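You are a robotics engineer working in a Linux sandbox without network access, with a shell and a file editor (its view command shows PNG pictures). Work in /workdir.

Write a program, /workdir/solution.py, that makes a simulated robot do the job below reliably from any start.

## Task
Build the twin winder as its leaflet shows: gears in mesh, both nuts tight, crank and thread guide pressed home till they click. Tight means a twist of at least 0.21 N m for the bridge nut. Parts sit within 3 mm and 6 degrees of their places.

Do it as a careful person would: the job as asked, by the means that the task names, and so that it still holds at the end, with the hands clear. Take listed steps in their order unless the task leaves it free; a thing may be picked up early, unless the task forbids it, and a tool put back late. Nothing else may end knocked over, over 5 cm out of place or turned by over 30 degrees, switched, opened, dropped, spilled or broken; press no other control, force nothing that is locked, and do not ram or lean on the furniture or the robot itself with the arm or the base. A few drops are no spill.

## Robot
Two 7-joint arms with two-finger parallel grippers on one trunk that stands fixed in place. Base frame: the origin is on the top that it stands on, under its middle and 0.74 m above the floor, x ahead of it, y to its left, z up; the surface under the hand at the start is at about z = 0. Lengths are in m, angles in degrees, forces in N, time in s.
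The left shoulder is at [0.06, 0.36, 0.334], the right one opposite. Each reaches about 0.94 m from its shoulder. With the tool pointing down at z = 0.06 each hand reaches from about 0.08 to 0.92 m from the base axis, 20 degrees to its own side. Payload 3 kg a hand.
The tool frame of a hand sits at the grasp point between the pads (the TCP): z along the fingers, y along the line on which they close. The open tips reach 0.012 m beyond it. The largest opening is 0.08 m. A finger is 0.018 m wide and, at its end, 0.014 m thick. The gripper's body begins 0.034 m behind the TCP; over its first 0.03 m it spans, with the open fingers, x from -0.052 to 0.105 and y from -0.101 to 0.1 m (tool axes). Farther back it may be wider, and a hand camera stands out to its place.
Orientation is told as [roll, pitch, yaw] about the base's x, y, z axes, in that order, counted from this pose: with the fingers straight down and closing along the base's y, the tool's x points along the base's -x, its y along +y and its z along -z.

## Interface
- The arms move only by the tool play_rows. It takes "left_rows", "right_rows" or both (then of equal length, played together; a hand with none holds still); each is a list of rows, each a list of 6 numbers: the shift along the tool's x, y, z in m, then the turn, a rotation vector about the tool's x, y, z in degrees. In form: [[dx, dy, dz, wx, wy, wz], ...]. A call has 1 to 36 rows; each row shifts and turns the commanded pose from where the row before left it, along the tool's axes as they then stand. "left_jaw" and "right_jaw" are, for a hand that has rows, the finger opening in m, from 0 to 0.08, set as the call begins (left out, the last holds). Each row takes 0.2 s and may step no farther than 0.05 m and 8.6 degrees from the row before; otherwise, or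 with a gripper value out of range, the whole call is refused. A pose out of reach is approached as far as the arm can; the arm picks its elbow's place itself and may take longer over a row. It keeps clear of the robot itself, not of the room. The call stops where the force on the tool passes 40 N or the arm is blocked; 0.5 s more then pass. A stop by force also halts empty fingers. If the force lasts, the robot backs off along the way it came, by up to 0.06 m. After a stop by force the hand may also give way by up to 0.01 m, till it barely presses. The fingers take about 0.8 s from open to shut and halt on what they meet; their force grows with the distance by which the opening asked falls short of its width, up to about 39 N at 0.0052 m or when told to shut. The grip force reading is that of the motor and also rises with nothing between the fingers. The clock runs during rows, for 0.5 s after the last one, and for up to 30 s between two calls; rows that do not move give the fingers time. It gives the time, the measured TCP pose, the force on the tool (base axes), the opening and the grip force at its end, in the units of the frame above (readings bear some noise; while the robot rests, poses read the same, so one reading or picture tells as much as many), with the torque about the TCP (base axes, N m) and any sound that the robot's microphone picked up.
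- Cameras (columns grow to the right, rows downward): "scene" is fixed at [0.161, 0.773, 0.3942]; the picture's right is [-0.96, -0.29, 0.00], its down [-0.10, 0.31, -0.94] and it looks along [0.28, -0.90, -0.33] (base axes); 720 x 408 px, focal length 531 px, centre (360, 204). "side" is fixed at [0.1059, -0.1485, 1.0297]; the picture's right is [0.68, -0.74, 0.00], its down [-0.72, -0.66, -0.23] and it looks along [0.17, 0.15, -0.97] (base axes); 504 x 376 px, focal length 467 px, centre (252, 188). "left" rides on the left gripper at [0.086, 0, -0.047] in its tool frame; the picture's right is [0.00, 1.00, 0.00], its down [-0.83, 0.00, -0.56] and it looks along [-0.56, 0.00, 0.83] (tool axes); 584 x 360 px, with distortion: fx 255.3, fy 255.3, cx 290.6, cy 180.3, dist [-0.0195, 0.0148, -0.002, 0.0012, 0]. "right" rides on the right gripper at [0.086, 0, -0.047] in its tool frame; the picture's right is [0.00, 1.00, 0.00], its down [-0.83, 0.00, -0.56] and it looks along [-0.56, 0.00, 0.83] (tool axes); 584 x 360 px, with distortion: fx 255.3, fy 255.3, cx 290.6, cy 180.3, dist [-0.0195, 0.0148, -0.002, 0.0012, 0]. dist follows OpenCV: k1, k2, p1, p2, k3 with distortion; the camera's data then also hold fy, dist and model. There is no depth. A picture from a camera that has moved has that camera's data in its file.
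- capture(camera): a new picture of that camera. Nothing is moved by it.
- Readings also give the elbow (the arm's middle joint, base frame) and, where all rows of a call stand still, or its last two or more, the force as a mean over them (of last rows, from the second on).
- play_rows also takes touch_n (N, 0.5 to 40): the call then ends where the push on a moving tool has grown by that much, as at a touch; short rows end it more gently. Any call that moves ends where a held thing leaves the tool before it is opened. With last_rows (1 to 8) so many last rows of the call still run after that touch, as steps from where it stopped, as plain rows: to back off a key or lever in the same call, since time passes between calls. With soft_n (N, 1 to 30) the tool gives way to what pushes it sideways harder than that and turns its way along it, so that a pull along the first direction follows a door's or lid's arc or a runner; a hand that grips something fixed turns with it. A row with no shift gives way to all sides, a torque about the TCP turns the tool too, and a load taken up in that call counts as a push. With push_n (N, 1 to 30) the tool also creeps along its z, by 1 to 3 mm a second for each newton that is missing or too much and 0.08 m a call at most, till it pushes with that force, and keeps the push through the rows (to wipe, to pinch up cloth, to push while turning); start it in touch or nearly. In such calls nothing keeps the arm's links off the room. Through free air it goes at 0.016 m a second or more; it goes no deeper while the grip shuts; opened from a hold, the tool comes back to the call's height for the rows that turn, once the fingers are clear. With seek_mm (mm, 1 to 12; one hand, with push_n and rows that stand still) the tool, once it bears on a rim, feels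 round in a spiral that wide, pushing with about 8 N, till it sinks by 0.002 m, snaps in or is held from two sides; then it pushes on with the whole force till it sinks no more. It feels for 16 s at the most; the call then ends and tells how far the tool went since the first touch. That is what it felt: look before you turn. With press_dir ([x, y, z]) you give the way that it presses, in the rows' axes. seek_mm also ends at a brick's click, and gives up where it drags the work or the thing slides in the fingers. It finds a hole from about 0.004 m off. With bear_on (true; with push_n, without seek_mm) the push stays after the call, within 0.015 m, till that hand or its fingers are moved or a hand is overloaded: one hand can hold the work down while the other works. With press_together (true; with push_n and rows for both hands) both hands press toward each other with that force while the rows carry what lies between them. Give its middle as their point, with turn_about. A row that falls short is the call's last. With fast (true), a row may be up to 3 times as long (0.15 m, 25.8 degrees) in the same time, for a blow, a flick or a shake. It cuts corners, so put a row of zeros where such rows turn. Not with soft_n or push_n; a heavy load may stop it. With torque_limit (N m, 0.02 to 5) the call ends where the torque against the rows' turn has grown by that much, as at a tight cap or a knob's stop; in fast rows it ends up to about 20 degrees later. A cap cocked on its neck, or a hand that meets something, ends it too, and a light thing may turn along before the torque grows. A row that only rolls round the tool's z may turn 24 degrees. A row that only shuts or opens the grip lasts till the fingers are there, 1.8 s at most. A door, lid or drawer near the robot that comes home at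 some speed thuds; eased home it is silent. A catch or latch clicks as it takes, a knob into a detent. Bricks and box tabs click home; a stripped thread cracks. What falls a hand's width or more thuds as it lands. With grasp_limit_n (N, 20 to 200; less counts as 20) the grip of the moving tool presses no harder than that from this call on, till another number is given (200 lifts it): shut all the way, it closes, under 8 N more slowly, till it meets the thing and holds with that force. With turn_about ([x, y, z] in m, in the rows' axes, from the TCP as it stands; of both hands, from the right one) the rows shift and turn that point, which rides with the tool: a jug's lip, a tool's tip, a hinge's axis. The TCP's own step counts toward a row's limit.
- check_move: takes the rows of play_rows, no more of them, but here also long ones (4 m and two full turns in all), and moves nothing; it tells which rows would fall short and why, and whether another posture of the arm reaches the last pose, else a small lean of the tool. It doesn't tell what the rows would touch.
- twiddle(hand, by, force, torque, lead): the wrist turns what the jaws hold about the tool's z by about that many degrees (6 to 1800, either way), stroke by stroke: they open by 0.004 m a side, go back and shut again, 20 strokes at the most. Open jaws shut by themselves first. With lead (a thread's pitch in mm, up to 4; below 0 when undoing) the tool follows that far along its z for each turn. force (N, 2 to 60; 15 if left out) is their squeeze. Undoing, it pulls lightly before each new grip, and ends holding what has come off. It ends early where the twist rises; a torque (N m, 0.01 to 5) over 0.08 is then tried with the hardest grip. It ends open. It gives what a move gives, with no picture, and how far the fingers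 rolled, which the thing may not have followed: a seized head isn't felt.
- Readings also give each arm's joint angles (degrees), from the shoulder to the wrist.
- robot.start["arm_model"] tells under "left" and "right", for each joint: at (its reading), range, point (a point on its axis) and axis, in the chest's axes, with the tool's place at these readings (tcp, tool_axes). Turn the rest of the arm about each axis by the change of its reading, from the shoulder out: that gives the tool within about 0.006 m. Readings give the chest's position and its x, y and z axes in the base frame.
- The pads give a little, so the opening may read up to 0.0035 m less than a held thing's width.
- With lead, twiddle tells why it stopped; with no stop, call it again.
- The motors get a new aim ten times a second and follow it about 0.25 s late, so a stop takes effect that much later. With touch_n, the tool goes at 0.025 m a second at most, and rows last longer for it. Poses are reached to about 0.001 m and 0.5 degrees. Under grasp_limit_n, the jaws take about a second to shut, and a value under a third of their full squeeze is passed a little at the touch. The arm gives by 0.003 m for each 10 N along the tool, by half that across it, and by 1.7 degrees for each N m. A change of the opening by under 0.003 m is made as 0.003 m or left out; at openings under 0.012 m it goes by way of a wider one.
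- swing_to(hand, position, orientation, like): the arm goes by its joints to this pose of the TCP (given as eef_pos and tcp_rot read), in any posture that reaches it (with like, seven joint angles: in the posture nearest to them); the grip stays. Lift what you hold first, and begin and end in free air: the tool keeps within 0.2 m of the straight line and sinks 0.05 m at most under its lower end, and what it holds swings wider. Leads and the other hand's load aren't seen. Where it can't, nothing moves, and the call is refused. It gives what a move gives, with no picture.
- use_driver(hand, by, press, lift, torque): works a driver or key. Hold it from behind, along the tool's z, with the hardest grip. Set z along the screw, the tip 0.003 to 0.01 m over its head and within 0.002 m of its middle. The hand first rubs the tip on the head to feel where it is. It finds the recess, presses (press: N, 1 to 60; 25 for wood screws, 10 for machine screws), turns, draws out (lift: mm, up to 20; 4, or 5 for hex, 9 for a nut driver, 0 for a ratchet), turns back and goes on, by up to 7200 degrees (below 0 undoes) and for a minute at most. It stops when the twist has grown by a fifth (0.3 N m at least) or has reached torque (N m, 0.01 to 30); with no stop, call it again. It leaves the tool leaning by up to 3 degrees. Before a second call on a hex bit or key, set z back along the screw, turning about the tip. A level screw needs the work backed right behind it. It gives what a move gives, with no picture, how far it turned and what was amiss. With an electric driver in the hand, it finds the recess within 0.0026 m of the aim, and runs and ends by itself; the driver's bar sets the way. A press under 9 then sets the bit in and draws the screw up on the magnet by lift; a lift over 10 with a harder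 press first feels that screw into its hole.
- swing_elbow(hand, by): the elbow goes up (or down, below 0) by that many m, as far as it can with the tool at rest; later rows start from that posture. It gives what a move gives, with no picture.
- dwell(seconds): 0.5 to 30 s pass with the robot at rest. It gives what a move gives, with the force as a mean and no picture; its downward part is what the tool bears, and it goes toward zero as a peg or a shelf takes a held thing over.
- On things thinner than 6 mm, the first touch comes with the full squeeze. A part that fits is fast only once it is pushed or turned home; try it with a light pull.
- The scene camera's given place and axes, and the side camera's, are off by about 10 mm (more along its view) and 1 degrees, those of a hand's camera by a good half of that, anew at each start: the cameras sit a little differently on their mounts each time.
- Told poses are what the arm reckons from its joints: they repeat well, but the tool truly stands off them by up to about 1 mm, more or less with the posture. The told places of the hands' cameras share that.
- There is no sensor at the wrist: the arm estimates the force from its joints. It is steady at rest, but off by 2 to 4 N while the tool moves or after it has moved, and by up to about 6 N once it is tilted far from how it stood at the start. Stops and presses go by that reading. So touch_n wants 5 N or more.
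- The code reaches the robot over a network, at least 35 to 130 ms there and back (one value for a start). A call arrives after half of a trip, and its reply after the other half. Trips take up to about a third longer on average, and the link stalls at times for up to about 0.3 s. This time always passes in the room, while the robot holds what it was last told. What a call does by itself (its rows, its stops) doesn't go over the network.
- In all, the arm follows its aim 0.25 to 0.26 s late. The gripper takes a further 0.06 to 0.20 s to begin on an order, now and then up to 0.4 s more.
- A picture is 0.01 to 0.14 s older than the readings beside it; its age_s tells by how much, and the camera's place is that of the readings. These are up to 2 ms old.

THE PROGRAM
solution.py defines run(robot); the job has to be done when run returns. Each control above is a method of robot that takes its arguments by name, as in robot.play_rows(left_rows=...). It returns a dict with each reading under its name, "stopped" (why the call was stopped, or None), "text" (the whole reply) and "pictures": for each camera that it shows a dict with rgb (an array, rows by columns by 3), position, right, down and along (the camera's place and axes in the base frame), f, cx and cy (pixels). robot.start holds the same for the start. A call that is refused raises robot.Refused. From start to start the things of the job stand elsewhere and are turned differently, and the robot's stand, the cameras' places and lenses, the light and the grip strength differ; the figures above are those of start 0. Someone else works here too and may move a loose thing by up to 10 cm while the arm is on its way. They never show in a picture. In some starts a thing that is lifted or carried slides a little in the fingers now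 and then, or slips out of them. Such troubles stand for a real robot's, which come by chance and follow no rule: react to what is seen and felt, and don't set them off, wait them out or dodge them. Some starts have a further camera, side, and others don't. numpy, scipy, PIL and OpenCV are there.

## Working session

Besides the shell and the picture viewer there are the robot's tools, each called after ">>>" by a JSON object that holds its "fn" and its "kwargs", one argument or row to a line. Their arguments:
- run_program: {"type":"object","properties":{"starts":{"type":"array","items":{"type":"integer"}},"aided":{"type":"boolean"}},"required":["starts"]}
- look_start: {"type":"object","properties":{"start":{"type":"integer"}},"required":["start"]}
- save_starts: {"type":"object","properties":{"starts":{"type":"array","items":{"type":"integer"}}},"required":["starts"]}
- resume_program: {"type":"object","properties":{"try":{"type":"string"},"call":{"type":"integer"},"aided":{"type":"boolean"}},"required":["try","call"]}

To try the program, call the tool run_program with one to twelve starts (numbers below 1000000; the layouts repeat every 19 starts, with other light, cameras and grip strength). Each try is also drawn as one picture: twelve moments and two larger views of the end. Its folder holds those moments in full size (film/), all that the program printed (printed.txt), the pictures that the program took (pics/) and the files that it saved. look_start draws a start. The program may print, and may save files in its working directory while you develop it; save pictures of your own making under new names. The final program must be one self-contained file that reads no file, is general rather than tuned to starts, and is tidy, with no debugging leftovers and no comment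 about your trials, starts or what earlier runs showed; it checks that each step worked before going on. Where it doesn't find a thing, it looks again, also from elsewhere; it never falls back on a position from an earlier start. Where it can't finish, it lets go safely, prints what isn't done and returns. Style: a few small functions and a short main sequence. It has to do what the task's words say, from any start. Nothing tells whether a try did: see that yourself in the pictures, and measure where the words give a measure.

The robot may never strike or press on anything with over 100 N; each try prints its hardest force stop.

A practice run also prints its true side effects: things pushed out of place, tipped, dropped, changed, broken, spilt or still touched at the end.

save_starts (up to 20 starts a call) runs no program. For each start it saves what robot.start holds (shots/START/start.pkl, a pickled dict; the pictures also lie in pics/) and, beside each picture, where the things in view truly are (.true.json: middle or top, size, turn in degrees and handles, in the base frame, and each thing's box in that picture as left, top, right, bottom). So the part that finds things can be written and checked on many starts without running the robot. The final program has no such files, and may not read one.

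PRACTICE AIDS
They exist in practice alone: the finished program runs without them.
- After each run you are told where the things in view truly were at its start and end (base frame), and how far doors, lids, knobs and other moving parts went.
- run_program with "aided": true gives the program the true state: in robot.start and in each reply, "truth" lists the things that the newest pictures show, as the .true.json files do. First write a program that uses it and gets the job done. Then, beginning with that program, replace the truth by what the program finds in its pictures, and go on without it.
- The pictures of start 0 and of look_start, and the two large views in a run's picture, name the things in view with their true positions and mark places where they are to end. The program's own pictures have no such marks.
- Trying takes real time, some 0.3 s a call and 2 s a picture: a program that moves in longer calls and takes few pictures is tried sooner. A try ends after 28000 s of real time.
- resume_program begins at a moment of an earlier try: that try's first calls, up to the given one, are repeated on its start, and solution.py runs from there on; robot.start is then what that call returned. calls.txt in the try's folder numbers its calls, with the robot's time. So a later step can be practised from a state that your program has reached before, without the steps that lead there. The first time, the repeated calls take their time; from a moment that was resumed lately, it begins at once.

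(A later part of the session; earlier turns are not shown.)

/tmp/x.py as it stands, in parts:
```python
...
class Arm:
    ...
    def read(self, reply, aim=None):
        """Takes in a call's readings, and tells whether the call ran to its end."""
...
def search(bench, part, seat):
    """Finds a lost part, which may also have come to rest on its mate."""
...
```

>>> {"fn": "run_program", "kwargs": {
  "starts": [76,81,82,83,84,85,86,87,88,89,90,91]
}}

```text
start 76: the program ran to its end; ended at 1420 s after 551 calls; force stops 0; side effects: none; picture: runs/049_start76/film.png
truly, at the start (base frame, m): brass bush middle [0.237, 0.097, 0.018], turned -170.0 degrees; brass bush middle [0.356, 0.144, 0.018], turned -28.0 degrees; brass bush middle [0.49, 0.182, 0.018], turned -140.0 degrees; brass bush middle [0.431, 0.164, 0.018], turned 70.0 degrees; big gear middle [0.151, 0.09, 0.04], turned 75.0 degrees; spindle gear middle [0.15, 0.214, 0.01], turned 135.0 degrees; idler gear middle [0.306, 0.302, 0.034], turned 12.0 degrees; spindle gear middle [0.505, 0.267, 0.033], turned -168.0 degrees; bridge bar middle [0.465, -0.02, 0.023], turned -90.0 degrees; spacer tube middle [0.239, -0.09, 0.025], turned 31.0 degrees; red thread bobbin middle [0.295, -0.25, 0.016], turned -90.0 degrees; red thread reel middle [0.248, -0.396, 0.024], turned 43.0 degrees; spacer tube middle [0.295, -0.185, 0.025], turned -90.0 degrees; green thread bobbin middle [0.184, -0.314, 0.012], turned 102.0 degrees; green thread reel middle [0.312, -0.412, 0.015], turned -177.0 degrees; bridge nut middle [0.344, -0.208, 0.016], turned 41.0 degrees
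truly, at the end (base frame, m): brass bush middle [0.318, -0.07, 0.024], turned -179.0 degrees; brass bush middle [0.317, -0.01, 0.024], turned -17.0 degrees; brass bush middle [0.317, 0.033, 0.024], turned -118.0 degrees; brass bush middle [0.318, -0.04, 0.024], turned 11.0 degrees; big gear middle [0.318, 0.033, 0.059], turned 60.0 degrees; spindle gear middle [0.317, -0.01, 0.052], turned 28.0 degrees; idler gear middle [0.317, -0.04, 0.044], turned 40.0 degrees; spindle gear middle [0.318, -0.07, 0.052], turned 2.0 degrees; bridge bar middle [0.318, -0.02, 0.061], turned -90.0 degrees; spacer tube middle [0.317, 0.081, 0.041], turned 121.0 degrees; red thread bobbin middle [0.317, -0.01, 0.074], turned 14.0 degrees; red thread reel middle [0.377, -0.009, 0.049], turned -32.0 degrees; spacer tube middle [0.318, -0.12, 0.041], turned -45.0 degrees; green thread bobbin middle [0.106, -0.261, 0.007], turned 118.0 degrees; green thread reel middle [0.377, -0.07, 0.049], turned -75.0 degrees; bridge nut middle [0.317, 0.08, 0.072], turned 99.0 degrees
Setback: there is no room for the fingers at the green bobbin.
Setback: the green bobbin is not where it was.
Setback: no hand gets round the green bobbin.
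Setback: no hand gets round the green bobbin.
Setback: no hand gets round the green bobbin.
Setback: no hand gets round the green bobbin.
Setback: no hand gets round the green bobbin.
Setback: no hand gets round the green bobbin.
Setback: no hand gets round the green bobbin.
Setback: no hand gets round the green bobbin.
Setback: no hand gets round the green bobbin.
Setback: no hand gets round the green bobbin.
Stopped: the green bobbin could not be fitted.

start 81: the program ran to its end; ended at 1493 s after 593 calls; force stops 0; side effects: none; picture: runs/049_start81/film.png
truly, at the start (base frame, m): brass bush middle [0.348, 0.17, 0.018], turned -98.0 degrees; brass bush middle [0.329, 0.058, 0.018], turned -80.0 degrees; brass bush middle [0.287, 0.074, 0.018], turned 170.0 degrees; brass bush middle [0.248, 0.101, 0.018], turned -12.0 degrees; big gear middle [0.18, -0.101, 0.049], turned 5.0 degrees; spindle gear middle [0.202, 0.176, 0.042], turned 155.0 degrees; idler gear middle [0.097, -0.093, 0.025], turned 25.0 degrees; spindle gear middle [0.448, 0.159, 0.042], turned -77.0 degrees; bridge bar middle [0.415, -0.12, 0.023], turned -90.0 degrees; spacer tube middle [0.164, -0.452, 0.025], turned -6.0 degrees; red thread bobbin middle [0.245, -0.35, 0.016], turned -90.0 degrees; red thread reel middle [0.213, -0.42, 0.033], turned 151.0 degrees; spacer tube middle [0.335, -0.332, 0.025], turned -106.0 degrees; green thread bobbin middle [0.055, -0.221, 0.007], turned 27.0 degrees; green thread reel middle [0.268, -0.516, 0.015], turned 172.0 degrees; bridge nut middle [0.256, -0.3, 0.016], turned 130.0 degrees
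truly, at the end (base frame, m): brass bush middle [0.267, -0.109, 0.024], turned -112.0 degrees; brass bush middle [0.267, -0.067, 0.024], turned -124.0 degrees; brass bush middle [0.268, -0.169, 0.024], turned 171.0 degrees; brass bush middle [0.267, -0.14, 0.025], turned -19.0 degrees; big gear middle [0.268, -0.068, 0.059], turned 35.0 degrees; spindle gear middle [0.268, -0.169, 0.052], turned 148.0 degrees; idler gear middle [0.268, -0.14, 0.045], turned -159.0 degrees; spindle gear middle [0.267, -0.109, 0.052], turned -92.0 degrees; bridge bar middle [0.268, -0.12, 0.061], turned -90.0 degrees; spacer tube middle [0.268, -0.219, 0.041], turned 40.0 degrees; red thread bobbin middle [0.267, -0.109, 0.074], turned 30.0 degrees; red thread reel middle [0.327, -0.11, 0.049], turned 76.0 degrees; spacer tube middle [0.268, -0.02, 0.041], turned 134.0 degrees; green thread bobbin middle [0.268, -0.169, 0.074], turned -122.0 degrees; green thread reel middle [0.328, -0.17, 0.049], turned -88.0 degrees; bridge nut middle [0.267, -0.019, 0.072], turned -144.0 degrees
Setback: the fingers did not close on the bush.
Setback: the crank is not where it was.
The winder is built.

start 82: the program ran to its end; ended at 1410 s after 571 calls; force stops 0; side effects: none; picture: runs/049_start82/film.png
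truly, at the start (base frame, m): brass bush middle [0.092, 0.12, 0.009], turned 70.0 degrees; brass bush middle [0.438, 0.155, 0.018], turned -18.0 degrees; brass bush middle [0.424, 0.091, 0.018], turned 113.0 degrees; brass bush middle [0.479, 0.14, 0.018], turned 63.0 degrees; big gear middle [0.246, 0.184, 0.046], turned 28.0 degrees; spindle gear middle [0.17, 0.239, 0.033], turned 21.0 degrees; idler gear middle [0.247, 0.3, 0.034], turned -177.0 degrees; spindle gear middle [0.531, 0.232, 0.01], turned 107.0 degrees; bridge bar middle [0.465, -0.02, 0.023], turned -90.0 degrees; spacer tube middle [0.24, -0.065, 0.025], turned 109.0 degrees; red thread bobbin middle [0.295, -0.25, 0.016], turned -90.0 degrees; red thread reel middle [0.31, -0.413, 0.015], turned 177.0 degrees; spacer tube middle [0.295, -0.185, 0.025], turned -90.0 degrees; green thread bobbin middle [0.139, -0.202, 0.007], turned 4.0 degrees; green thread reel middle [0.32, -0.315, 0.033], turned -90.0 degrees; bridge nut middle [0.36, -0.185, 0.016], turned -90.0 degrees
truly, at the end (base frame, m): brass bush middle [0.318, -0.01, 0.024], turned 107.0 degrees; brass bush middle [0.318, -0.039, 0.024], turned -124.0 degrees; brass bush middle [0.318, -0.069, 0.024], turned -4.0 degrees; brass bush middle [0.318, 0.033, 0.024], turned 95.0 degrees; big gear middle [0.318, 0.033, 0.059], turned -13.0 degrees; spindle gear middle [0.318, -0.07, 0.052], turned 90.0 degrees; idler gear middle [0.318, -0.039, 0.044], turned -78.0 degrees; spindle gear middle [0.318, -0.01, 0.052], turned 148.0 degrees; bridge bar middle [0.318, -0.019, 0.061], turned -90.0 degrees; spacer tube middle [0.317, 0.08, 0.041], turned 4.0 degrees; red thread bobbin middle [0.318, -0.01, 0.074], turned -166.0 degrees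; red thread reel middle [0.378, -0.009, 0.049], turned -30.0 degrees; spacer tube middle [0.318, -0.12, 0.041], turned -29.0 degrees; green thread bobbin middle [0.318, -0.07, 0.074], turned 80.0 degrees; green thread reel middle [0.378, -0.07, 0.049], turned -106.0 degrees; bridge nut middle [0.317, 0.081, 0.072], turned 165.0 degrees
Setback: the guide is not where it was.
The winder is built.

start 83: the program ran to its end; ended at 1373 s after 540 calls; force stops 0; side effects: none; picture: runs/049_start83/film.png
truly, at the start (base frame, m): brass bush middle [0.197, 0.108, 0.018], turned 95.0 degrees; brass bush middle [0.29, 0.195, 0.018], turned -90.0 degrees; brass bush middle [0.424, 0.122, 0.018], turned 170.0 degrees; brass bush middle [0.398, 0.247, 0.018], turned 91.0 degrees; big gear middle [0.144, 0.228, 0.04], turned -2.0 degrees; spindle gear middle [0.227, 0.323, 0.042], turned 161.0 degrees; idler gear middle [0.392, 0.329, 0.034], turned 80.0 degrees; spindle gear middle [0.45, 0.35, 0.042], turned -154.0 degrees; bridge bar middle [0.465, 0.03, 0.023], turned -90.0 degrees; spacer tube middle [0.166, -0.241, 0.009], turned 87.0 degrees; red thread bobbin middle [0.295, -0.2, 0.016], turned -90.0 degrees; red thread reel middle [0.271, -0.311, 0.033], turned 71.0 degrees; spacer tube middle [0.28, -0.162, 0.025], turned -80.0 degrees; green thread bobbin middle [0.124, -0.088, 0.007], turned -85.0 degrees; green thread reel middle [0.32, -0.265, 0.033], turned -90.0 degrees; bridge nut middle [0.36, -0.135, 0.016], turned -90.0 degrees
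truly, at the end (base frame, m): brass bush middle [0.317, 0.083, 0.024], turned 139.0 degrees; brass bush middle [0.318, 0.041, 0.024], turned -96.0 degrees; brass bush middle [0.318, -0.019, 0.024], turned 125.0 degrees; brass bush middle [0.317, 0.01, 0.024], turned 61.0 degrees; big gear middle [0.317, 0.082, 0.059], turned 98.0 degrees; spindle gear middle [0.318, -0.02, 0.052], turned -147.0 degrees; idler gear middle [0.317, 0.01, 0.044], turned 19.0 degrees; spindle gear middle [0.318, 0.041, 0.052], turned -179.0 degrees; bridge bar middle [0.318, 0.031, 0.061], turned -90.0 degrees; spacer tube middle [0.317, -0.07, 0.041], turned 151.0 degrees; red thread bobbin middle [0.318, 0.041, 0.074], turned 166.0 degrees; red thread reel middle [0.377, 0.04, 0.049], turned 10.0 degrees; spacer tube middle [0.317, 0.131, 0.041], turned -66.0 degrees; green thread bobbin middle [0.318, -0.02, 0.074], turned 36.0 degrees; green thread reel middle [0.377, -0.02, 0.049], turned -150.0 degrees; bridge nut middle [0.317, -0.07, 0.072], turned -47.0 degrees
The winder is built.

start 84: the program ran to its end; ended at 1928 s after 626 calls; force stops 0; side effects: none; picture: runs/049_start84/film.png
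truly, at the start (base frame, m): brass bush middle [0.381, 0.3, 0.018], turned 66.0 degrees; brass bush middle [0.351, 0.131, 0.018], turned -86.0 degrees; brass bush middle [0.428, 0.164, 0.018], turned -124.0 degrees; brass bush middle [0.344, 0.164, 0.018], turned 50.0 degrees; big gear middle [0.184, 0.244, 0.04], turned -80.0 degrees; spindle gear middle [0.304, 0.316, 0.042], turned -28.0 degrees; idler gear middle [0.176, 0.004, 0.025], turned 127.0 degrees; spindle gear middle [0.472, 0.245, 0.042], turned -24.0 degrees; bridge bar middle [0.465, -0.02, 0.023], turned -90.0 degrees; spacer tube middle [0.093, -0.118, 0.016], turned 143.0 degrees; red thread bobbin middle [0.295, -0.25, 0.016], turned -90.0 degrees; red thread reel middle [0.275, -0.31, 0.033], turned -114.0 degrees; spacer tube middle [0.275, -0.192, 0.025], turned 154.0 degrees; green thread bobbin middle [0.123, -0.07, 0.007], turned 99.0 degrees; green thread reel middle [0.269, -0.377, 0.033], turned -107.0 degrees; bridge nut middle [0.36, -0.185, 0.016], turned -90.0 degrees
truly, at the end (base frame, m): brass bush middle [0.317, 0.032, 0.024], turned -25.0 degrees; brass bush middle [0.318, -0.07, 0.024], turned -82.0 degrees; brass bush middle [0.317, -0.009, 0.024], turned -110.0 degrees; brass bush middle [0.318, -0.039, 0.024], turned 66.0 degrees; big gear middle [0.318, 0.032, 0.059], turned 13.0 degrees; spindle gear middle [0.318, -0.069, 0.052], turned 90.0 degrees; idler gear middle [0.318, -0.04, 0.044], turned 120.0 degrees; spindle gear middle [0.318, -0.009, 0.052], turned -61.0 degrees; bridge bar middle [0.318, -0.02, 0.061], turned -90.0 degrees; spacer tube middle [0.317, 0.08, 0.041], turned 143.0 degrees; red thread bobbin middle [0.318, -0.009, 0.074], turned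 -61.0 degrees; red thread reel middle [0.378, -0.01, 0.049], turned -69.0 degrees; spacer tube middle [0.317, -0.12, 0.041], turned -168.0 degrees; green thread bobbin middle [0.318, -0.069, 0.074], turned -67.0 degrees; green thread reel middle [0.378, -0.07, 0.049], turned 41.0 degrees; bridge nut middle [0.317, -0.119, 0.072], turned -43.0 degrees
Setback: the nut is not home.
Setback: the crank is not where it was.
The winder is built.

start 85: the program ran to its end; ended at 1425 s after 572 calls; force stops 0; side effects: none; picture: runs/049_start85/film.png
truly, at the start (base frame, m): brass bush middle [0.085, 0.133, 0.009], turned -119.0 degrees; brass bush middle [0.386, 0.155, 0.018], turned 95.0 degrees; brass bush middle [0.328, 0.182, 0.018], turned -116.0 degrees; brass bush middle [0.448, 0.172, 0.018], turned -84.0 degrees; big gear middle [0.144, 0.125, 0.04], turned -1.0 degrees; spindle gear middle [0.42, 0.306, 0.042], turned 60.0 degrees; idler gear middle [0.326, 0.291, 0.034], turned -176.0 degrees; spindle gear middle [0.489, 0.235, 0.042], turned 173.0 degrees; bridge bar middle [0.465, -0.02, 0.023], turned -90.0 degrees; spacer tube middle [0.162, -0.163, 0.016], turned -129.0 degrees; red thread bobbin middle [0.295, -0.25, 0.016], turned -90.0 degrees; red thread reel middle [0.296, -0.367, 0.033], turned 36.0 degrees; spacer tube middle [0.319, -0.193, 0.025], turned 147.0 degrees; green thread bobbin middle [0.192, -0.28, 0.016], turned -155.0 degrees; green thread reel middle [0.32, -0.315, 0.033], turned -90.0 degrees; bridge nut middle [0.377, -0.187, 0.016], turned 3.0 degrees
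truly, at the end (base frame, m): brass bush middle [0.317, -0.04, 0.024], turned 126.0 degrees; brass bush middle [0.317, -0.07, 0.024], turned -142.0 degrees; brass bush middle [0.317, -0.01, 0.024], turned -85.0 degrees; big gear middle [0.318, 0.032, 0.059], turned 154.0 degrees; spindle gear middle [0.317, -0.07, 0.052], turned -150.0 degrees; idler gear middle [0.318, -0.04, 0.044], turned -160.0 degrees; spindle gear middle [0.318, -0.01, 0.052], turned 121.0 degrees; bridge bar middle [0.318, -0.02, 0.061], turned -90.0 degrees; spacer tube middle [0.317, 0.081, 0.041], turned -128.0 degrees; red thread bobbin middle [0.318, -0.01, 0.074], turned 164.0 degrees; red thread reel middle [0.377, -0.009, 0.049], turned -13.0 degrees; spacer tube middle [0.317, -0.12, 0.041], turned 148.0 degrees; green thread bobbin middle [0.317, -0.07, 0.074], turned 112.0 degrees; green thread reel middle [0.378, -0.07, 0.049], turned -105.0 degrees; bridge nut middle [0.317, -0.12, 0.072], turned 30.0 degrees; bridge nut middle [0.317, 0.08, 0.072], turned 123.0 degrees
Setback: the big gear has slipped.
Setback: the fingers did not get round the crank.
The winder is built.

start 86: the program ran to its end; ended at 1348 s after 523 calls; force stops 0; side effects: none; picture: runs/049_start86/film.png
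truly, at the start (base frame, m): brass bush middle [0.153, 0.236, 0.009], turned 2.0 degrees; brass bush middle [0.34, 0.159, 0.018], turned 60.0 degrees; brass bush middle [0.487, 0.173, 0.018], turned -147.0 degrees; brass bush middle [0.425, 0.084, 0.018], turned 77.0 degrees; big gear middle [0.3, 0.29, 0.046], turned 53.0 degrees; spindle gear middle [0.178, 0.285, 0.033], turned 94.0 degrees; idler gear middle [0.152, 0.127, 0.025], turned -81.0 degrees; spindle gear middle [0.441, 0.278, 0.042], turned 151.0 degrees; bridge bar middle [0.465, -0.02, 0.023], turned -90.0 degrees; spacer tube middle [0.216, -0.066, 0.025], turned 129.0 degrees; red thread bobbin middle [0.295, -0.25, 0.016], turned -90.0 degrees; red thread reel middle [0.312, -0.402, 0.024], turned 175.0 degrees; spacer tube middle [0.277, -0.199, 0.025], turned -123.0 degrees; green thread bobbin middle [0.159, -0.251, 0.007], turned 21.0 degrees; green thread reel middle [0.333, -0.323, 0.033], turned 14.0 degrees; bridge nut middle [0.379, -0.234, 0.016], turned -105.0 degrees
truly, at the end (base frame, m): brass bush middle [0.317, -0.07, 0.024], turned 94.0 degrees; brass bush middle [0.318, -0.009, 0.024], turned 76.0 degrees; brass bush middle [0.318, -0.04, 0.024], turned -117.0 degrees; brass bush middle [0.318, 0.033, 0.024], turned 120.0 degrees; big gear middle [0.318, 0.031, 0.059], turned -144.0 degrees; spindle gear middle [0.317, -0.01, 0.052], turned 180.0 degrees; idler gear middle [0.317, -0.039, 0.044], turned -41.0 degrees; spindle gear middle [0.317, -0.07, 0.052], turned 151.0 degrees; bridge bar middle [0.318, -0.02, 0.061], turned -90.0 degrees; spacer tube middle [0.317, 0.081, 0.041], turned 146.0 degrees; red thread bobbin middle [0.317, -0.01, 0.074], turned 44.0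 degrees; red thread reel middle [0.377, -0.01, 0.049], turned 70.0 degrees; spacer tube middle [0.318, -0.119, 0.041], turned 147.0 degrees; green thread bobbin middle [0.317, -0.07, 0.074], turned -84.0 degrees; green thread reel middle [0.378, -0.07, 0.049], turned -137.0 degrees; bridge nut middle [0.317, 0.08, 0.072], turned -89.0 degrees
Setback: the big gear is not where it was.
The winder is built.

start 87: the program ran to its end; ended at 1714 s after 700 calls; force stops 0; side effects: none; picture: runs/049_start87/film.png
truly, at the start (base frame, m): brass bush middle [0.124, 0.221, 0.008], turned 90.0 degrees; brass bush middle [0.296, 0.098, 0.018], turned -127.0 degrees; brass bush middle [0.373, 0.057, 0.018], turned 120.0 degrees; brass bush middle [0.341, 0.134, 0.018], turned -126.0 degrees; big gear middle [0.121, 0.128, 0.04], turned 57.0 degrees; spindle gear middle [0.376, 0.232, 0.042], turned 132.0 degrees; idler gear middle [0.24, 0.227, 0.03], turned -132.0 degrees; spindle gear middle [0.427, 0.165, 0.042], turned -50.0 degrees; bridge bar middle [0.415, -0.07, 0.023], turned -90.0 degrees; spacer tube middle [0.084, -0.158, 0.016], turned 110.0 degrees; red thread bobbin middle [0.245, -0.3, 0.016], turned -90.0 degrees; red thread reel middle [0.271, -0.47, 0.015], turned 175.0 degrees; spacer tube middle [0.222, -0.249, 0.025], turned -67.0 degrees; green thread bobbin middle [0.042, -0.12, 0.007], turned -165.0 degrees; green thread reel middle [0.215, -0.388, 0.033], turned -10.0 degrees; bridge nut middle [0.303, -0.277, 0.016], turned 2.0 degrees
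truly, at the end (base frame, m): brass bush middle [0.267, -0.018, 0.024], turned -58.0 degrees; brass bush middle [0.268, -0.089, 0.024], turned -113.0 degrees; brass bush middle [0.267, -0.119, 0.024], turned -134.0 degrees; brass bush middle [0.267, -0.059, 0.024], turned -76.0 degrees; big gear middle [0.267, -0.019, 0.059], turned 84.0 degrees; spindle gear middle [0.267, -0.119, 0.052], turned 86.0 degrees; idler gear middle [0.268, -0.089, 0.044], turned 1.0 degrees; spindle gear middle [0.267, -0.059, 0.052], turned 150.0 degrees; bridge bar middle [0.267, -0.07, 0.061], turned -90.0 degrees; spacer tube middle [0.267, 0.031, 0.041], turned 170.0 degrees; red thread bobbin middle [0.267, -0.059, 0.074], turned 15.0 degrees; red thread reel middle [0.328, -0.06, 0.049], turned 52.0 degrees; spacer tube middle [0.267, -0.17, 0.041], turned 38.0 degrees; green thread bobbin middle [0.267, -0.119, 0.074], turned 178.0 degrees; green thread reel middle [0.327, -0.12, 0.049], turned -85.0 degrees; bridge nut middle [0.267, -0.169, 0.072], turned 0.0 degrees
Setback: the bush has slipped.
Setback: the nut has slipped.
The winder is built.

start 88: the program ran to its end; ended at 1406 s after 571 calls; force stops 0; side effects: none; picture: runs/049_start88/film.png
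truly, at the start (base frame, m): brass bush middle [0.229, 0.293, 0.018], turned 7.0 degrees; brass bush middle [0.296, 0.189, 0.018], turned -73.0 degrees; brass bush middle [0.424, 0.185, 0.018], turned -113.0 degrees; brass bush middle [0.477, 0.187, 0.018], turned -151.0 degrees; big gear middle [0.292, 0.279, 0.049], turned 16.0 degrees; spindle gear middle [0.387, 0.313, 0.042], turned -75.0 degrees; idler gear middle [0.195, 0.14, 0.034], turned -39.0 degrees; spindle gear middle [0.442, 0.308, 0.042], turned 118.0 degrees; bridge bar middle [0.465, -0.02, 0.023], turned -90.0 degrees; spacer tube middle [0.176, -0.246, 0.016], turned 178.0 degrees; red thread bobbin middle [0.295, -0.25, 0.016], turned -90.0 degrees; red thread reel middle [0.29, -0.423, 0.015], turned -176.0 degrees; spacer tube middle [0.345, -0.228, 0.025], turned 117.0 degrees; green thread bobbin middle [0.138, -0.138, 0.007], turned 0.0 degrees; green thread reel middle [0.289, -0.332, 0.033], turned -53.0 degrees; bridge nut middle [0.36, -0.185, 0.016], turned -90.0 degrees
truly, at the end (base frame, m): brass bush middle [0.317, 0.033, 0.024], turned -77.0 degrees; brass bush middle [0.318, -0.01, 0.024], turned -106.0 degrees; brass bush middle [0.318, -0.04, 0.024], turned -145.0 degrees; brass bush middle [0.318, -0.069, 0.024], turned -135.0 degrees; big gear middle [0.317, 0.032, 0.059], turned -106.0 degrees; spindle gear middle [0.318, -0.069, 0.052], turned 5.0 degrees; idler gear middle [0.318, -0.04, 0.044], turned -45.0 degrees; spindle gear middle [0.318, -0.01, 0.052], turned -87.0 degrees; bridge bar middle [0.318, -0.019, 0.061], turned -90.0 degrees; spacer tube middle [0.317, 0.081, 0.041], turned 88.0 degrees; red thread bobbin middle [0.318, -0.01, 0.074], turned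 2.0 degrees; red thread reel middle [0.378, -0.009, 0.049], turned -90.0 degrees; spacer tube middle [0.317, -0.12, 0.041], turned -153.0 degrees; green thread bobbin middle [0.317, -0.069, 0.074], turned -154.0 degrees; green thread reel middle [0.377, -0.07, 0.049], turned 67.0 degrees; bridge nut middle [0.317, 0.08, 0.072], turned 178.0 degrees
Setback: the crank is not where it was.
The winder is built.

start 89: the program ran to its end; ended at 1541 s after 623 calls; force stops 0; side effects: none; picture: runs/049_start89/film.png
truly, at the start (base frame, m): brass bush middle [0.028, 0.155, 0.009], turned 95.0 degrees; brass bush middle [0.375, 0.243, 0.018], turned -89.0 degrees; brass bush middle [0.42, 0.218, 0.018], turned -80.0 degrees; brass bush middle [0.375, 0.129, 0.018], turned 162.0 degrees; big gear middle [0.197, 0.214, 0.049], turned -127.0 degrees; spindle gear middle [0.135, 0.132, 0.033], turned 75.0 degrees; idler gear middle [0.103, 0.181, 0.025], turned -3.0 degrees; spindle gear middle [0.485, 0.276, 0.01], turned -91.0 degrees; bridge bar middle [0.415, 0.03, 0.023], turned -90.0 degrees; spacer tube middle [0.15, -0.009, 0.025], turned 114.0 degrees; red thread bobbin middle [0.245, -0.2, 0.016], turned -90.0 degrees; red thread reel middle [0.205, -0.373, 0.015], turned 8.0 degrees; spacer tube middle [0.244, -0.151, 0.025], turned -52.0 degrees; green thread bobbin middle [0.186, -0.061, 0.016], turned 180.0 degrees; green thread reel middle [0.28, -0.299, 0.033], turned 24.0 degrees; bridge nut middle [0.31, -0.135, 0.016], turned -90.0 degrees
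truly, at the end (base frame, m): brass bush middle [0.268, -0.02, 0.025], turned -178.0 degrees; brass bush middle [0.267, 0.04, 0.024], turned -118.0 degrees; brass bush middle [0.268, 0.082, 0.024], turned -156.0 degrees; brass bush middle [0.268, 0.01, 0.024], turned 42.0 degrees; big gear middle [0.268, 0.083, 0.059], turned -73.0 degrees; spindle gear middle [0.267, -0.02, 0.052], turned 55.0 degrees; idler gear middle [0.268, 0.01, 0.044], turned 99.0 degrees; spindle gear middle [0.267, 0.04, 0.052], turned -58.0 degrees; bridge bar middle [0.268, 0.03, 0.061], turned -90.0 degrees; spacer tube middle [0.268, 0.13, 0.041], turned -6.0 degrees; red thread bobbin middle [0.267, 0.04, 0.074], turned 89.0 degrees; red thread reel middle [0.327, 0.04, 0.049], turned 1.0 degrees; spacer tube middle [0.267, -0.07, 0.041], turned -52.0 degrees; green thread bobbin middle [0.266, -0.021, 0.075], turned 136.0 degrees; green thread reel middle [0.328, -0.02, 0.049], turned 40.0 degrees; bridge nut middle [0.267, 0.13, 0.072], turned -138.0 degrees
Setback: the bush is not where it was.
Setback: the bush is not where it was.
Setback: the big gear is not where it was.
The winder is built.

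start 90: the program ran to its end; ended at 1313 s after 514 calls; force stops 0; side effects: none; picture: runs/049_start90/film.png
truly, at the start (base frame, m): brass bush middle [0.234, 0.04, 0.018], turned 3.0 degrees; brass bush middle [0.426, 0.12, 0.018], turned 157.0 degrees; brass bush middle [0.424, -0.012, 0.018], turned -104.0 degrees; brass bush middle [0.39, 0.145, 0.018], turned -90.0 degrees; big gear middle [0.236, 0.305, 0.049], turned 91.0 degrees; spindle gear middle [0.178, 0.105, 0.033], turned 52.0 degrees; idler gear middle [0.143, 0.179, 0.015], turned -162.0 degrees; spindle gear middle [0.477, 0.214, 0.042], turned 139.0 degrees; bridge bar middle [0.465, -0.02, 0.023], turned -90.0 degrees; spacer tube middle [0.192, -0.213, 0.025], turned 140.0 degrees; red thread bobbin middle [0.295, -0.25, 0.016], turned -90.0 degrees; red thread reel middle [0.278, -0.371, 0.033], turned -126.0 degrees; spacer tube middle [0.295, -0.185, 0.025], turned -90.0 degrees; green thread bobbin middle [0.245, -0.074, 0.016], turned 136.0 degrees; green thread reel middle [0.32, -0.315, 0.033], turned -90.0 degrees; bridge nut middle [0.36, -0.185, 0.016], turned -90.0 degrees
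truly, at the end (base frame, m): brass bush middle [0.318, 0.033, 0.024], turned 7.0 degrees; brass bush middle [0.318, -0.009, 0.024], turned -165.0 degrees; brass bush middle [0.318, -0.069, 0.024], turned 21.0 degrees; brass bush middle [0.317, -0.039, 0.024], turned -61.0 degrees; big gear middle [0.318, 0.033, 0.059], turned 156.0 degrees; spindle gear middle [0.318, -0.068, 0.052], turned 92.0 degrees; idler gear middle [0.317, -0.039, 0.044], turned 119.0 degrees; spindle gear middle [0.318, -0.009, 0.052], turned 89.0 degrees; bridge bar middle [0.318, -0.018, 0.061], turned -90.0 degrees; spacer tube middle [0.317, 0.081, 0.041], turned 140.0 degrees; red thread bobbin middle [0.318, -0.008, 0.074], turned -32.0 degrees; red thread reel middle [0.377, -0.008, 0.049], turned -169.0 degrees; spacer tube middle [0.317, -0.119, 0.041], turned 14.0 degrees; green thread bobbin middle [0.318, -0.068, 0.074], turned 106.0 degrees; green thread reel middle [0.378, -0.069, 0.049], turned -105.0 degrees; bridge nut middle [0.317, -0.119, 0.072], turned -32.0 degrees
The winder is built.

start 91: the program ran to its end; ended at 1362 s after 536 calls; force stops 0; side effects: none; picture: runs/049_start91/film.png
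truly, at the start (base frame, m): brass bush middle [0.239, 0.062, 0.018], turned 30.0 degrees; brass bush middle [0.451, 0.147, 0.018], turned 179.0 degrees; brass bush middle [0.28, 0.191, 0.018], turned -79.0 degrees; brass bush middle [0.491, 0.14, 0.018], turned 125.0 degrees; big gear middle [0.263, 0.286, 0.046], turned -80.0 degrees; spindle gear middle [0.246, 0.011, 0.042], turned -132.0 degrees; idler gear middle [0.178, 0.109, 0.025], turned 164.0 degrees; spindle gear middle [0.479, 0.231, 0.042], turned -70.0 degrees; bridge bar middle [0.465, -0.02, 0.023], turned -90.0 degrees; spacer tube middle [0.204, -0.145, 0.025], turned 103.0 degrees; red thread bobbin middle [0.295, -0.25, 0.016], turned -90.0 degrees; red thread reel middle [0.251, -0.4, 0.024], turned 102.0 degrees; spacer tube middle [0.295, -0.185, 0.025], turned -90.0 degrees; green thread bobbin middle [0.149, -0.2, 0.007], turned 155.0 degrees; green thread reel middle [0.283, -0.427, 0.015], turned 3.0 degrees; bridge nut middle [0.348, -0.219, 0.016], turned -85.0 degrees
truly, at the end (base frame, m): brass bush middle [0.318, 0.033, 0.024], turned 92.0 degrees; brass bush middle [0.318, -0.039, 0.024], turned 166.0 degrees; brass bush middle [0.318, -0.069, 0.024], turned -34.0 degrees; brass bush middle [0.318, -0.009, 0.024], turned -104.0 degrees; big gear middle [0.318, 0.034, 0.059], turned 72.0 degrees; spindle gear middle [0.318, -0.069, 0.052], turned -31.0 degrees; idler gear middle [0.318, -0.039, 0.044], turned -140.0 degrees; spindle gear middle [0.318, -0.008, 0.052], turned -1.0 degrees; bridge bar middle [0.318, -0.019, 0.061], turned -90.0 degrees; spacer tube middle [0.317, 0.081, 0.041], turned 102.0 degrees; red thread bobbin middle [0.318, -0.008, 0.074], turned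 -75.0 degrees; red thread reel middle [0.377, -0.009, 0.049], turned 27.0 degrees; spacer tube middle [0.317, -0.119, 0.041], turned -86.0 degrees; green thread bobbin middle [0.318, -0.068, 0.074], turned -116.0 degrees; green thread reel middle [0.378, -0.07, 0.049], turned -3.0 degrees; bridge nut middle [0.317, 0.081, 0.072], turned -151.0 degrees
Setback: the big gear is not where it was.
The winder is built.
```

```bash
cd /workdir; ./mk /tmp/x.py; awk '/CHECKPOINT .* red bobbin/{f=1} f' runs/049_start76/log.txt | grep -vE 'capture' | head -50 | cut -c1-170; python3 - <<'E'
import re
def seg(s,kind,i=0):
    T=open(f'runs/049_start{s}/log.txt').read()
    return [m[1] for m in re.finditer(r'(.*?)== CHECKPOINT (\d+) ([\w ]+)',T,re.S) if m[3]==kind and 'SETBACK' in m[1]][i]
for l in seg(84,'nut').split('\n'):
    if not re.search("capture|swing|free|plate|want|touch_n': 9, ",l): print(re.sub(r"\{'by.*?\}",'',l)[:190])
E
```

```text
1693 lines; over 120 columns: 0
== CHECKPOINT 411 red bobbin
plan green bobbin [ 188. -314.    8.] 33 mat 0 21.0 left slant 33 33 at [-5. -2. 17.] 39 [  52   28   25  112   36   27 -118]
    #412 t1148.5 w2353 swing r  [-345.2 -523.8  231. ] F [-0.3, 0.4, -1.6] gap 38.5 
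    #413 t1152.7 w2356 swing l  [ 196.2 -296.3  174.5] F [-2.1, 3.5, -0.6] gap 12.6 
    #415 t1155.6 w2360 play_ l {'left_jaw': 0.039} [ 196.8 -296.9   56. ] F [-2.1, 1.6, -1.3] gap 38.6 
  locate 0.69 [-2.57 -0.52 -2.07] [ 0.74 -7.35  0.01]
SETBACK there is no room for the fingers at the green bobbin
    #417 t1157.8 w2362 play_ l  [ 216.4 -272.7  174.9] F [-0.1, 2.1, 0.4] gap 38.6 
plan green bobbin [ 185. -315.    6.] 26 mat 0 27.6 left slant 27 27 at [-8. -3. 16.] 39 [ 30  44  49 100  -6  43 -93]
    #418 t1169.8 w2382 swing r  [-345.2 -523.9  231. ] F [-0.3, 0.4, -1.6] gap 38.5 
    #419 t1171.7 w2383 swing l  [ 201.  -305.5  174.9] F [-1.7, 2.3, -1.4] gap 38.6 
    #421 t1174.6 w2386 play_ l {'left_jaw': 0.039} [ 202.  -305.7   58.1] F [-1.8, 1.8, -2.5] gap 38.6 
  locate 0.19 [ 0.95 -9.1   0.36] [0.16 0.42 0.  ]
SETBACK the green bobbin is not where it was
    #423 t1176.8 w2388 play_ l  [ 225.4 -293.7  174.4] F [-0.2, 0.9, -0.1] gap 38.6 
    #424 t1177.6 w2389 swing r  [-345.2 -523.9  231. ] F [-0.3, 0.4, -1.6] gap 38.5 
    #425 t1179.2 w2390 swing l  [ 234.6 -279.5  123.5] F [-1.2, -0.4, -1.5] gap 38.6 
    #426 t1180.7 w2391 swing l  [ 259.  -287.2  158.4] F [-0.6, 2.9, -1.0] gap 38.6 
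    #428 t1182.7 w2393 swing l  [ 224.  -245.7  158. ] F [1.7, 1.3, -1.0] gap 38.6 
    #430 t1184.3 w2395 swing l  [ 202.7 -209.9  187.1] F [0.4, -0.2, 0.4] gap 38.6 
    #432 t1186.2 w2397 swing l  [ 203.4 -210.8  188.7] F [-1.4, 0.0, 0.2] gap 38.6 
    #434 t1189.6 w2400 swing l  [ 284.5 -351.5  188. ] F [-1.3, -1.5, -1.1] gap 38.6 
    #436 t1192.0 w2402 swing l  [ 263.5 -315.1  157.8] F [-1.9, -0.3, 0.5] gap 38.6 
on mate 0.0 [0. 0. 0.] 0
found green bobbin [ 106.23 -260.94    0.02    0.      0.     -0.  ] 0.8399869266097311
SETBACK no hand gets round the green bobbin
    #438 t1207.6 w2427 play_ l  [ 272.7 -315.1  211.6] F [-1.0, 0.7, -0.3] gap 38.6 
    #439 t1210.4 w2429 swing r  [-124.1 -756.1  231.5] F [-1.8, -0.8, -0.4] gap 38.5 
    #440 t1212.8 w2431 swing l  [183.3 -98.2 365.8] F [-0.7, 0.6, 1.8] gap 38.6 
    #441 t1214.5 w2432 swing l  [ 166.5 -210.4  157.6] F [-0.6, 0.7, 0.2] gap 38.6 
    #443 t1216.9 w2434 swing l  [ 119.5 -183.1  157.7] F [-0.1, 0.9, -0.3] gap 38.6 
    #445 t1218.6 w2436 swing l  [  92.4 -183.1  158.4] F [-0.7, 0.6, 1.2] gap 38.6 
    #448 t1222.5 w2440 swing l  [ 244.6 -210.5  230.4] F [-1.2, 2.5, -0.6] gap 38.6 
    #450 t1224.1 w2442 swing l  [ 187.6 -192.1  187.1] F [-0.7, 0.8, -0.4] gap 38.6 
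on mate 0.0 [0. 0. 0.] 0
found green bobbin [ 110.2  -263.88   11.41 -129.73   80.65   81.77] 0.5767229646911743
SETBACK no hand gets round the green bobbin
    #452 t1233.2 w2455 swing r  [-141.1 -748.3  231.5] F [-0.9, -1.5, 0.9] gap 38.5 
    #453 t1234.3 w2456 swing l  [ 170.7 -212.9  157.9] F [0.9, 1.0, 1.6] gap 38.6 
    #455 t1236.7 w2458 swing l  [ 123.8 -186.7  158.2] F [-0.5, 1.4, 0.2] gap 38.6 
    #457 t1238.4 w2460 swing l  [  96.5 -186.6  157.8] F [0.4, 0.7, -0.3] gap 38.6 
    #460 t1242.3 w2465 swing l  [ 248.8 -213.4  230.5] F [-0.5, -0.3, 1.1] gap 38.6 
    #462 t1243.9 w2467 swing l  [ 191.  -195.8  187.3] F [-0.8, 2.2, -0.5] gap 38.6 
on mate 0.0 [0. 0. 0.] 0
found green bobbin [ 109.65 -263.92   11.8  -126.16   72.52   77.04] 0.5794512265760684
SETBACK no hand gets round the green bobbin
    #464 t1252.4 w2480 swing r  [-139.1 -749.   231.3] F [-1.5, 0.2, 0.4] gap 38.5 
    #465 t1253.5 w2481 swing l  [ 169.7 -213.4  158.2] F [-0.2, 0.3, 1.4] gap 38.6 
    #467 t1255.9 w2484 swing l  [ 122.9 -186.4  158. ] F [0.7, 0.7, 0.1] gap 38.6 
    #469 t1257.6 w2485 swing l  [  95.5 -186.6  158.3] F [0.3, 1.7, -0.7] gap 38.6 

plan nut [ 484. -241.    9.] 0 seat 0 1.4 left slant 0 0 at [ 0. -0. 16.] 43 [  54   43    0   77    0   59 -135]
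    #291 t557.1 w985 play_ l {'left_jaw': 0.0434} [ 485.6 -240.9   62.8] F [0.5, 0.3, 0.2] gap 43.6 
  locate 0.85 [0.28 0.05 0.02] [ 0.  0. -0.]
    #293 t559.6 w987 play_ l {'touch_n': 9} [ 485.4 -240.9   25.1] F [-1.5, -1.1, -0.1] gap 43.6 
    #294 t561.1 w992 play_ l {'left_jaw': 0.0} [ 485.4 -240.8   24.8] F [-1.4, -0.9, -0.3] gap 28.4 
    #295 t563.4 w996 play_ l  [ 485.3 -241.2  173.8] F [-0.3, -1.5, 1.3] gap 28.4 
    #297 t570.0 w1004 play_ l  [317.8  80.3 103.6] F [0.0, -0.6, -1.3] gap 28.4 
  hand [ 2.88  0.11  0.01  0.01  0.54 -0.  ] 0.69
    #299 t571.6 w1007 play_ l  [319.9  78.5  95.9] F [-0.6, -1.4, -2.1] gap 28.4 
    #300 t572.7 w1010 play_ l {'touch_n': 6} [320.6  78.3  95.1] F [-0.7, -1.7, -0.8] gap 28.4 STOP 3: touch
  height 14.5
    #301 t573.9 w1011 play_ l  [320.6  79.7 107.4] F [-1.8, 0.1, -0.7] gap 28.4 
  hand [ 0.34 -0.41  0.    0.   -0.01 -0.02] 0.33
    #303 t575.2 w1014 play_ l  [320.6  79.5 100.4] F [-1.8, -0.2, 0.4] gap 28.4 
    #304 t576.8 w1017 play_ l {'touch_n': 6} [321.7  78.5  95. ] F [-1.5, -1.7, -0.3] gap 28.4 STOP 5: touch
  height 10.9
    #305 t577.9 w1019 play_ l  [320.2  79.6 107.4] F [-0.5, -1.2, -0.9] gap 28.4 
  hand [-0.27 -0.25 -0.    0.   -0.22 -0.01] 0.34
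    #307 t579.3 w1021 play_ l  [320.3  79.9 100.5] F [-0.8, -2.2, -0.7] gap 28.4 
    #308 t580.9 w1025 play_ l {'touch_n': 6} [319.3  79.8  94.7] F [0.0, -1.6, -0.8] gap 28.4 STOP 5: touch
  height 10.6
    #309 t582.0 w1027 play_ l  [319.4  80.  106.8] F [0.1, 0.2, -2.7] gap 28.4 
  hand [-0.65 -0.61  5.44  0.02  0.02 -0.03] 0.38
    #311 t583.0 w1029 play_ l  [320.9  79.  105.7] F [0.4, -0.2, -1.6] gap 28.4 
    #312 t585.2 w1033 play_ l {'touch_n': 6} [320.4  79.1  94.9] F [-0.7, 0.5, -1.1] gap 28.4 STOP 8: touch
  height 5.4
    #313 t586.7 w1036 play_ l {'left_jaw': 0.0364} [320.4  79.1  94.9] F [-0.6, 0.3, -2.1] gap 36.4 
    #314 t588.2 w1037 play_ l  [319.1  79.2 175.7] F [-0.9, -1.8, 0.1] gap 36.4 
    #316 t591.1 w1039 play_ l {'left_jaw': 0.042} [318.5  79.5  99.6] F [-0.6, -1.1, -1.7] gap 41.4 
    #318 t625.3 w1154 twidd l  [317.6  80.4  86. ] F [-0.8, -1.8, -1.7] gap 14.0 fingers rolled: 480.0 | strokes: 4 -92.9
    #320 t659.2 w1282 twidd l  [317.4  81.2  87.1] F [-0.7, -0.1, -1.7] gap 14.0 fingers rolled: 480.0 | strokes: 4 -197.0
    #322 t718.9 w1491 twidd l  [317.1  80.9  86.8] F [-2.0, -1.4, -0.7] gap 14.0 fingers rolled: 480.0 | strokes: 8 -146.4
    #324 t760.0 w1636 twidd l  [317.1  81.2  86.7] F [-1.4, -0.9, -2.1] gap 14.0 fingers rolled: 480.0 | strokes: 4 -93.3
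    #326 t821.4 w1863 twidd l  [317.2  81.9  86.3] F [-2.0, -2.4, -0.1] gap 14.0 fingers rolled: 480.0 | strokes: 10 -196.2
    #328 t871.7 w2044 twidd l  [316.8  81.3  86.6] F [-2.3, -0.5, -0.1] gap 14.0 fingers rolled: 480.0 | strokes: 6 -145.5
    #330 t922.0 w2233 twidd l  [317.3  81.4  86.4] F [-1.5, -0.3, 0.0] gap 14.0 fingers rolled: 480.0 | strokes: 6 -93.8
    #332 t974.2 w2449 twidd l  [317.   81.5  85.7] F [0.3, 0.6, 0.0] gap 14.0 fingers rolled: 480.0 | strokes: 8 -191.9
    #334 t1017.8 w2613 twidd l  [316.5  81.7  86.4] F [0.5, 0.5, -0.6] gap 14.0 fingers rolled: 480.0 | strokes: 4 -144.0
    #336 t1056.3 w2759 twidd l  [316.8  81.3  85.9] F [0.4, -0.4, 0.4] gap 14.0 fingers rolled: 265.0 | strokes: 4 | stopped: it turns too hard, or the strokes slip, at about 0.24 N m -87.8
    #337 t1058.5 w2760 play_ l {'left_jaw': 0.038} [317.5  79.9  83.1] F [-0.3, 0.9, -0.2] gap 38.2 
    #338 t1060.2 w2768 play_ l {'left_jaw': 0.0} [316.9  80.2  82.9] F [-2.5, 0.8, 0.1] gap 7.2 
    #339 t1067.6 w2815 play_ l {'torque_limit': 0.26} [316.7  81.   82.9] F [-7.4, 1.4, 1.9] gap 7.6 
    #340 t1068.3 w2820 play_ l  [316.7  81.   82.9] F [-7.4, 1.3, 1.8] gap 7.2 
    #341 t1070.3 w2827 play_ l {'left_jaw': 0.038} [316.7  81.   82.9] F [-1.5, -1.1, -0.8] gap 38.2 
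    #342 t1071.8 w2828 play_ l  [316.3  81.2 175.1] F [0.4, -2.7, 0.0] gap 38.2 
SETBACK the nut is not home
on mate 0.13 [-0.62  0.87 -0.01] 6
found nut [355.5   60.41  38.48   0.01 179.99   0.  ] 0.7836830243076338
plan nut [356.  60.  38.] 179 air 0 5.7 left slant 0 179 at [-0.  0. -1.] 43 [ 45  -5   0 151   0  33  54]
    #357 t1100.7 w2857 play_ l {'left_jaw': 0.0434} [356.3  60.7  76.9] F [-0.4, -1.7, 0.1] gap 43.2 
  locate 0.78 [0.56 0.09 0.03] [ 0. -0.  0.]
    #359 t1103.2 w2859 play_ l {'touch_n': 9} [356.7  60.4  39.1] F [-0.3, -1.1, 0.0] gap 43.2 
    #360 t1104.6 w2864 play_ l {'left_jaw': 0.0} [356.7  60.4  39.1] F [-0.2, -1.3, 0.1] gap 29.2 
    #361 t1106.5 w2868 play_ l  [356.5  60.6 174.3] F [-0.1, -0.4, 0.1] gap 29.2 
  hand [-0.16  0.09 -0.    0.    0.61  0.  ] 0.72
    posture differs [ 21.   0.  -8. 164. 102.  86. -30.] [-15.2, 0.1, 28.3, 164.4, 102.3, 86.2, -30.0]
    #369 t1120.0 w2888 play_ r {'right_jaw': 0.0394} [339.4 -54.5 215.6] F [-1.4, 0.0, 0.2] gap 38.9 
  locate 0.71 [0.57 0.48 0.6 ] [ 1.65  1.09 -0.  ]
    #371 t1122.3 w2892 play_ r {'touch_n': 9} [340.3 -16.3 215.3] F [0.0, 0.6, 2.1] gap 38.9 
    #372 t1123.7 w2894 play_ r {'right_jaw': 0.0} [340.7 -16.4 215.7] F [0.4, 0.0, 2.8] gap 29.2 
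    #373 t1124.6 w2895 play_ l {'left_jaw': 0.0364} [340.1   0.4 215.4] F [-0.9, 0.4, -3.9] gap 36.0 
    #374 t1125.9 w2897 play_ l  [339.7  55.9 215.5] F [-1.2, 2.1, -2.8] gap 36.0 
    #379 t1136.9 w2912 play_ r  [317.1  79.9 104.4] F [-0.2, -0.9, 1.9] gap 29.2 
  hand [ 0.64  0.01  0.   -0.02 -0.78 -0.01] 0.72
    #381 t1138.2 w2914 play_ r  [316.8  81.7  97. ] F [0.1, -1.4, 1.9] gap 29.2 
    #382 t1139.8 w2921 play_ r {'touch_n': 6} [317.6  81.5  89.2] F [0.8, -1.8, 1.1] gap 28.4 STOP 5: touch
  height 7.9
    #383 t1140.8 w2923 play_ r {'right_jaw': 0.0364} [317.6  81.5  89.1] F [0.6, -1.5, 0.7] gap 36.4 
    #384 t1142.3 w2924 play_ r  [318.6  80.7 174.6] F [-0.8, 0.0, 1.1] gap 36.4 
    #386 t1145.2 w2927 play_ r {'right_jaw': 0.042} [317.4  79.5 100.5] F [-0.6, 0.7, 1.7] gap 41.4 
    #388 t1187.2 w3065 twidd r  [317.6  81.1  83.5] F [-1.4, -0.2, 1.0] gap 44.6 fingers rolled: 480.0 | strokes: 5 -30.1
    #390 t1219.5 w3168 twidd r  [317.1  81.2  84.8] F [0.3, 0.0, 0.8] gap 44.6 fingers rolled: 480.0 | strokes: 4 82.9
    #392 t1260.1 w3289 twidd r  [317.5  80.9  84. ] F [-0.6, 0.6, 1.4] gap 44.6 fingers rolled: 480.0 | strokes: 4 26.5
    #394 t1302.0 w3420 twidd r  [317.2  80.6  83.9] F [-1.5, -0.2, 0.6] gap 44.6 fingers rolled: 480.0 | strokes: 5 -30.0
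    #396 t1329.2 w3527 twidd r  [317.3  81.   85.3] F [0.1, 0.1, 1.2] gap 44.3 fingers rolled: 251.0 | strokes: 4 | stopped: the twist at the wrist rose to the torque asked for -12.6
    #397 t1331.3 w3529 play_ r {'right_jaw': 0.038} [317.1  80.3  83.2] F [-0.2, -0.3, 1.1] gap 38.2 
    #398 t1332.7 w3535 play_ r {'right_jaw': 0.0} [317.4  80.3  83.1] F [0.3, -1.5, 3.7] gap 28.4 
    #399 t1339.2 w3572 play_ r  [316.9  80.5  82.9] F [-1.7, 0.3, 1.3] gap 28.4 
    #400 t1340.6 w3576 play_ r {'right_jaw': 0.038} [316.9  80.5  82.8] F [-1.5, -0.2, 1.4] gap 38.5 
    #401 t1342.1 w3577 play_ r  [316.   80.1 175.1] F [-1.0, 0.4, 0.8] gap 38.5 
    #403 t1345.7 w3580 play_ r {'right_jaw': 0.013} [317.3  79.9 112.2] F [0.1, 0.4, -0.2] gap 13.7 
    #404 t1350.2 w3588 play_ r {'touch_n': 8} [317.1  80.   91.3] F [-0.5, -0.3, 1.4] gap 13.7 STOP 19: touch
  pressed 0.3 
    #405 t1351.7 w3591 play_ r  [318.1  79.6 174.5] F [-0.7, -0.5, 1.2] gap 13.7 
```

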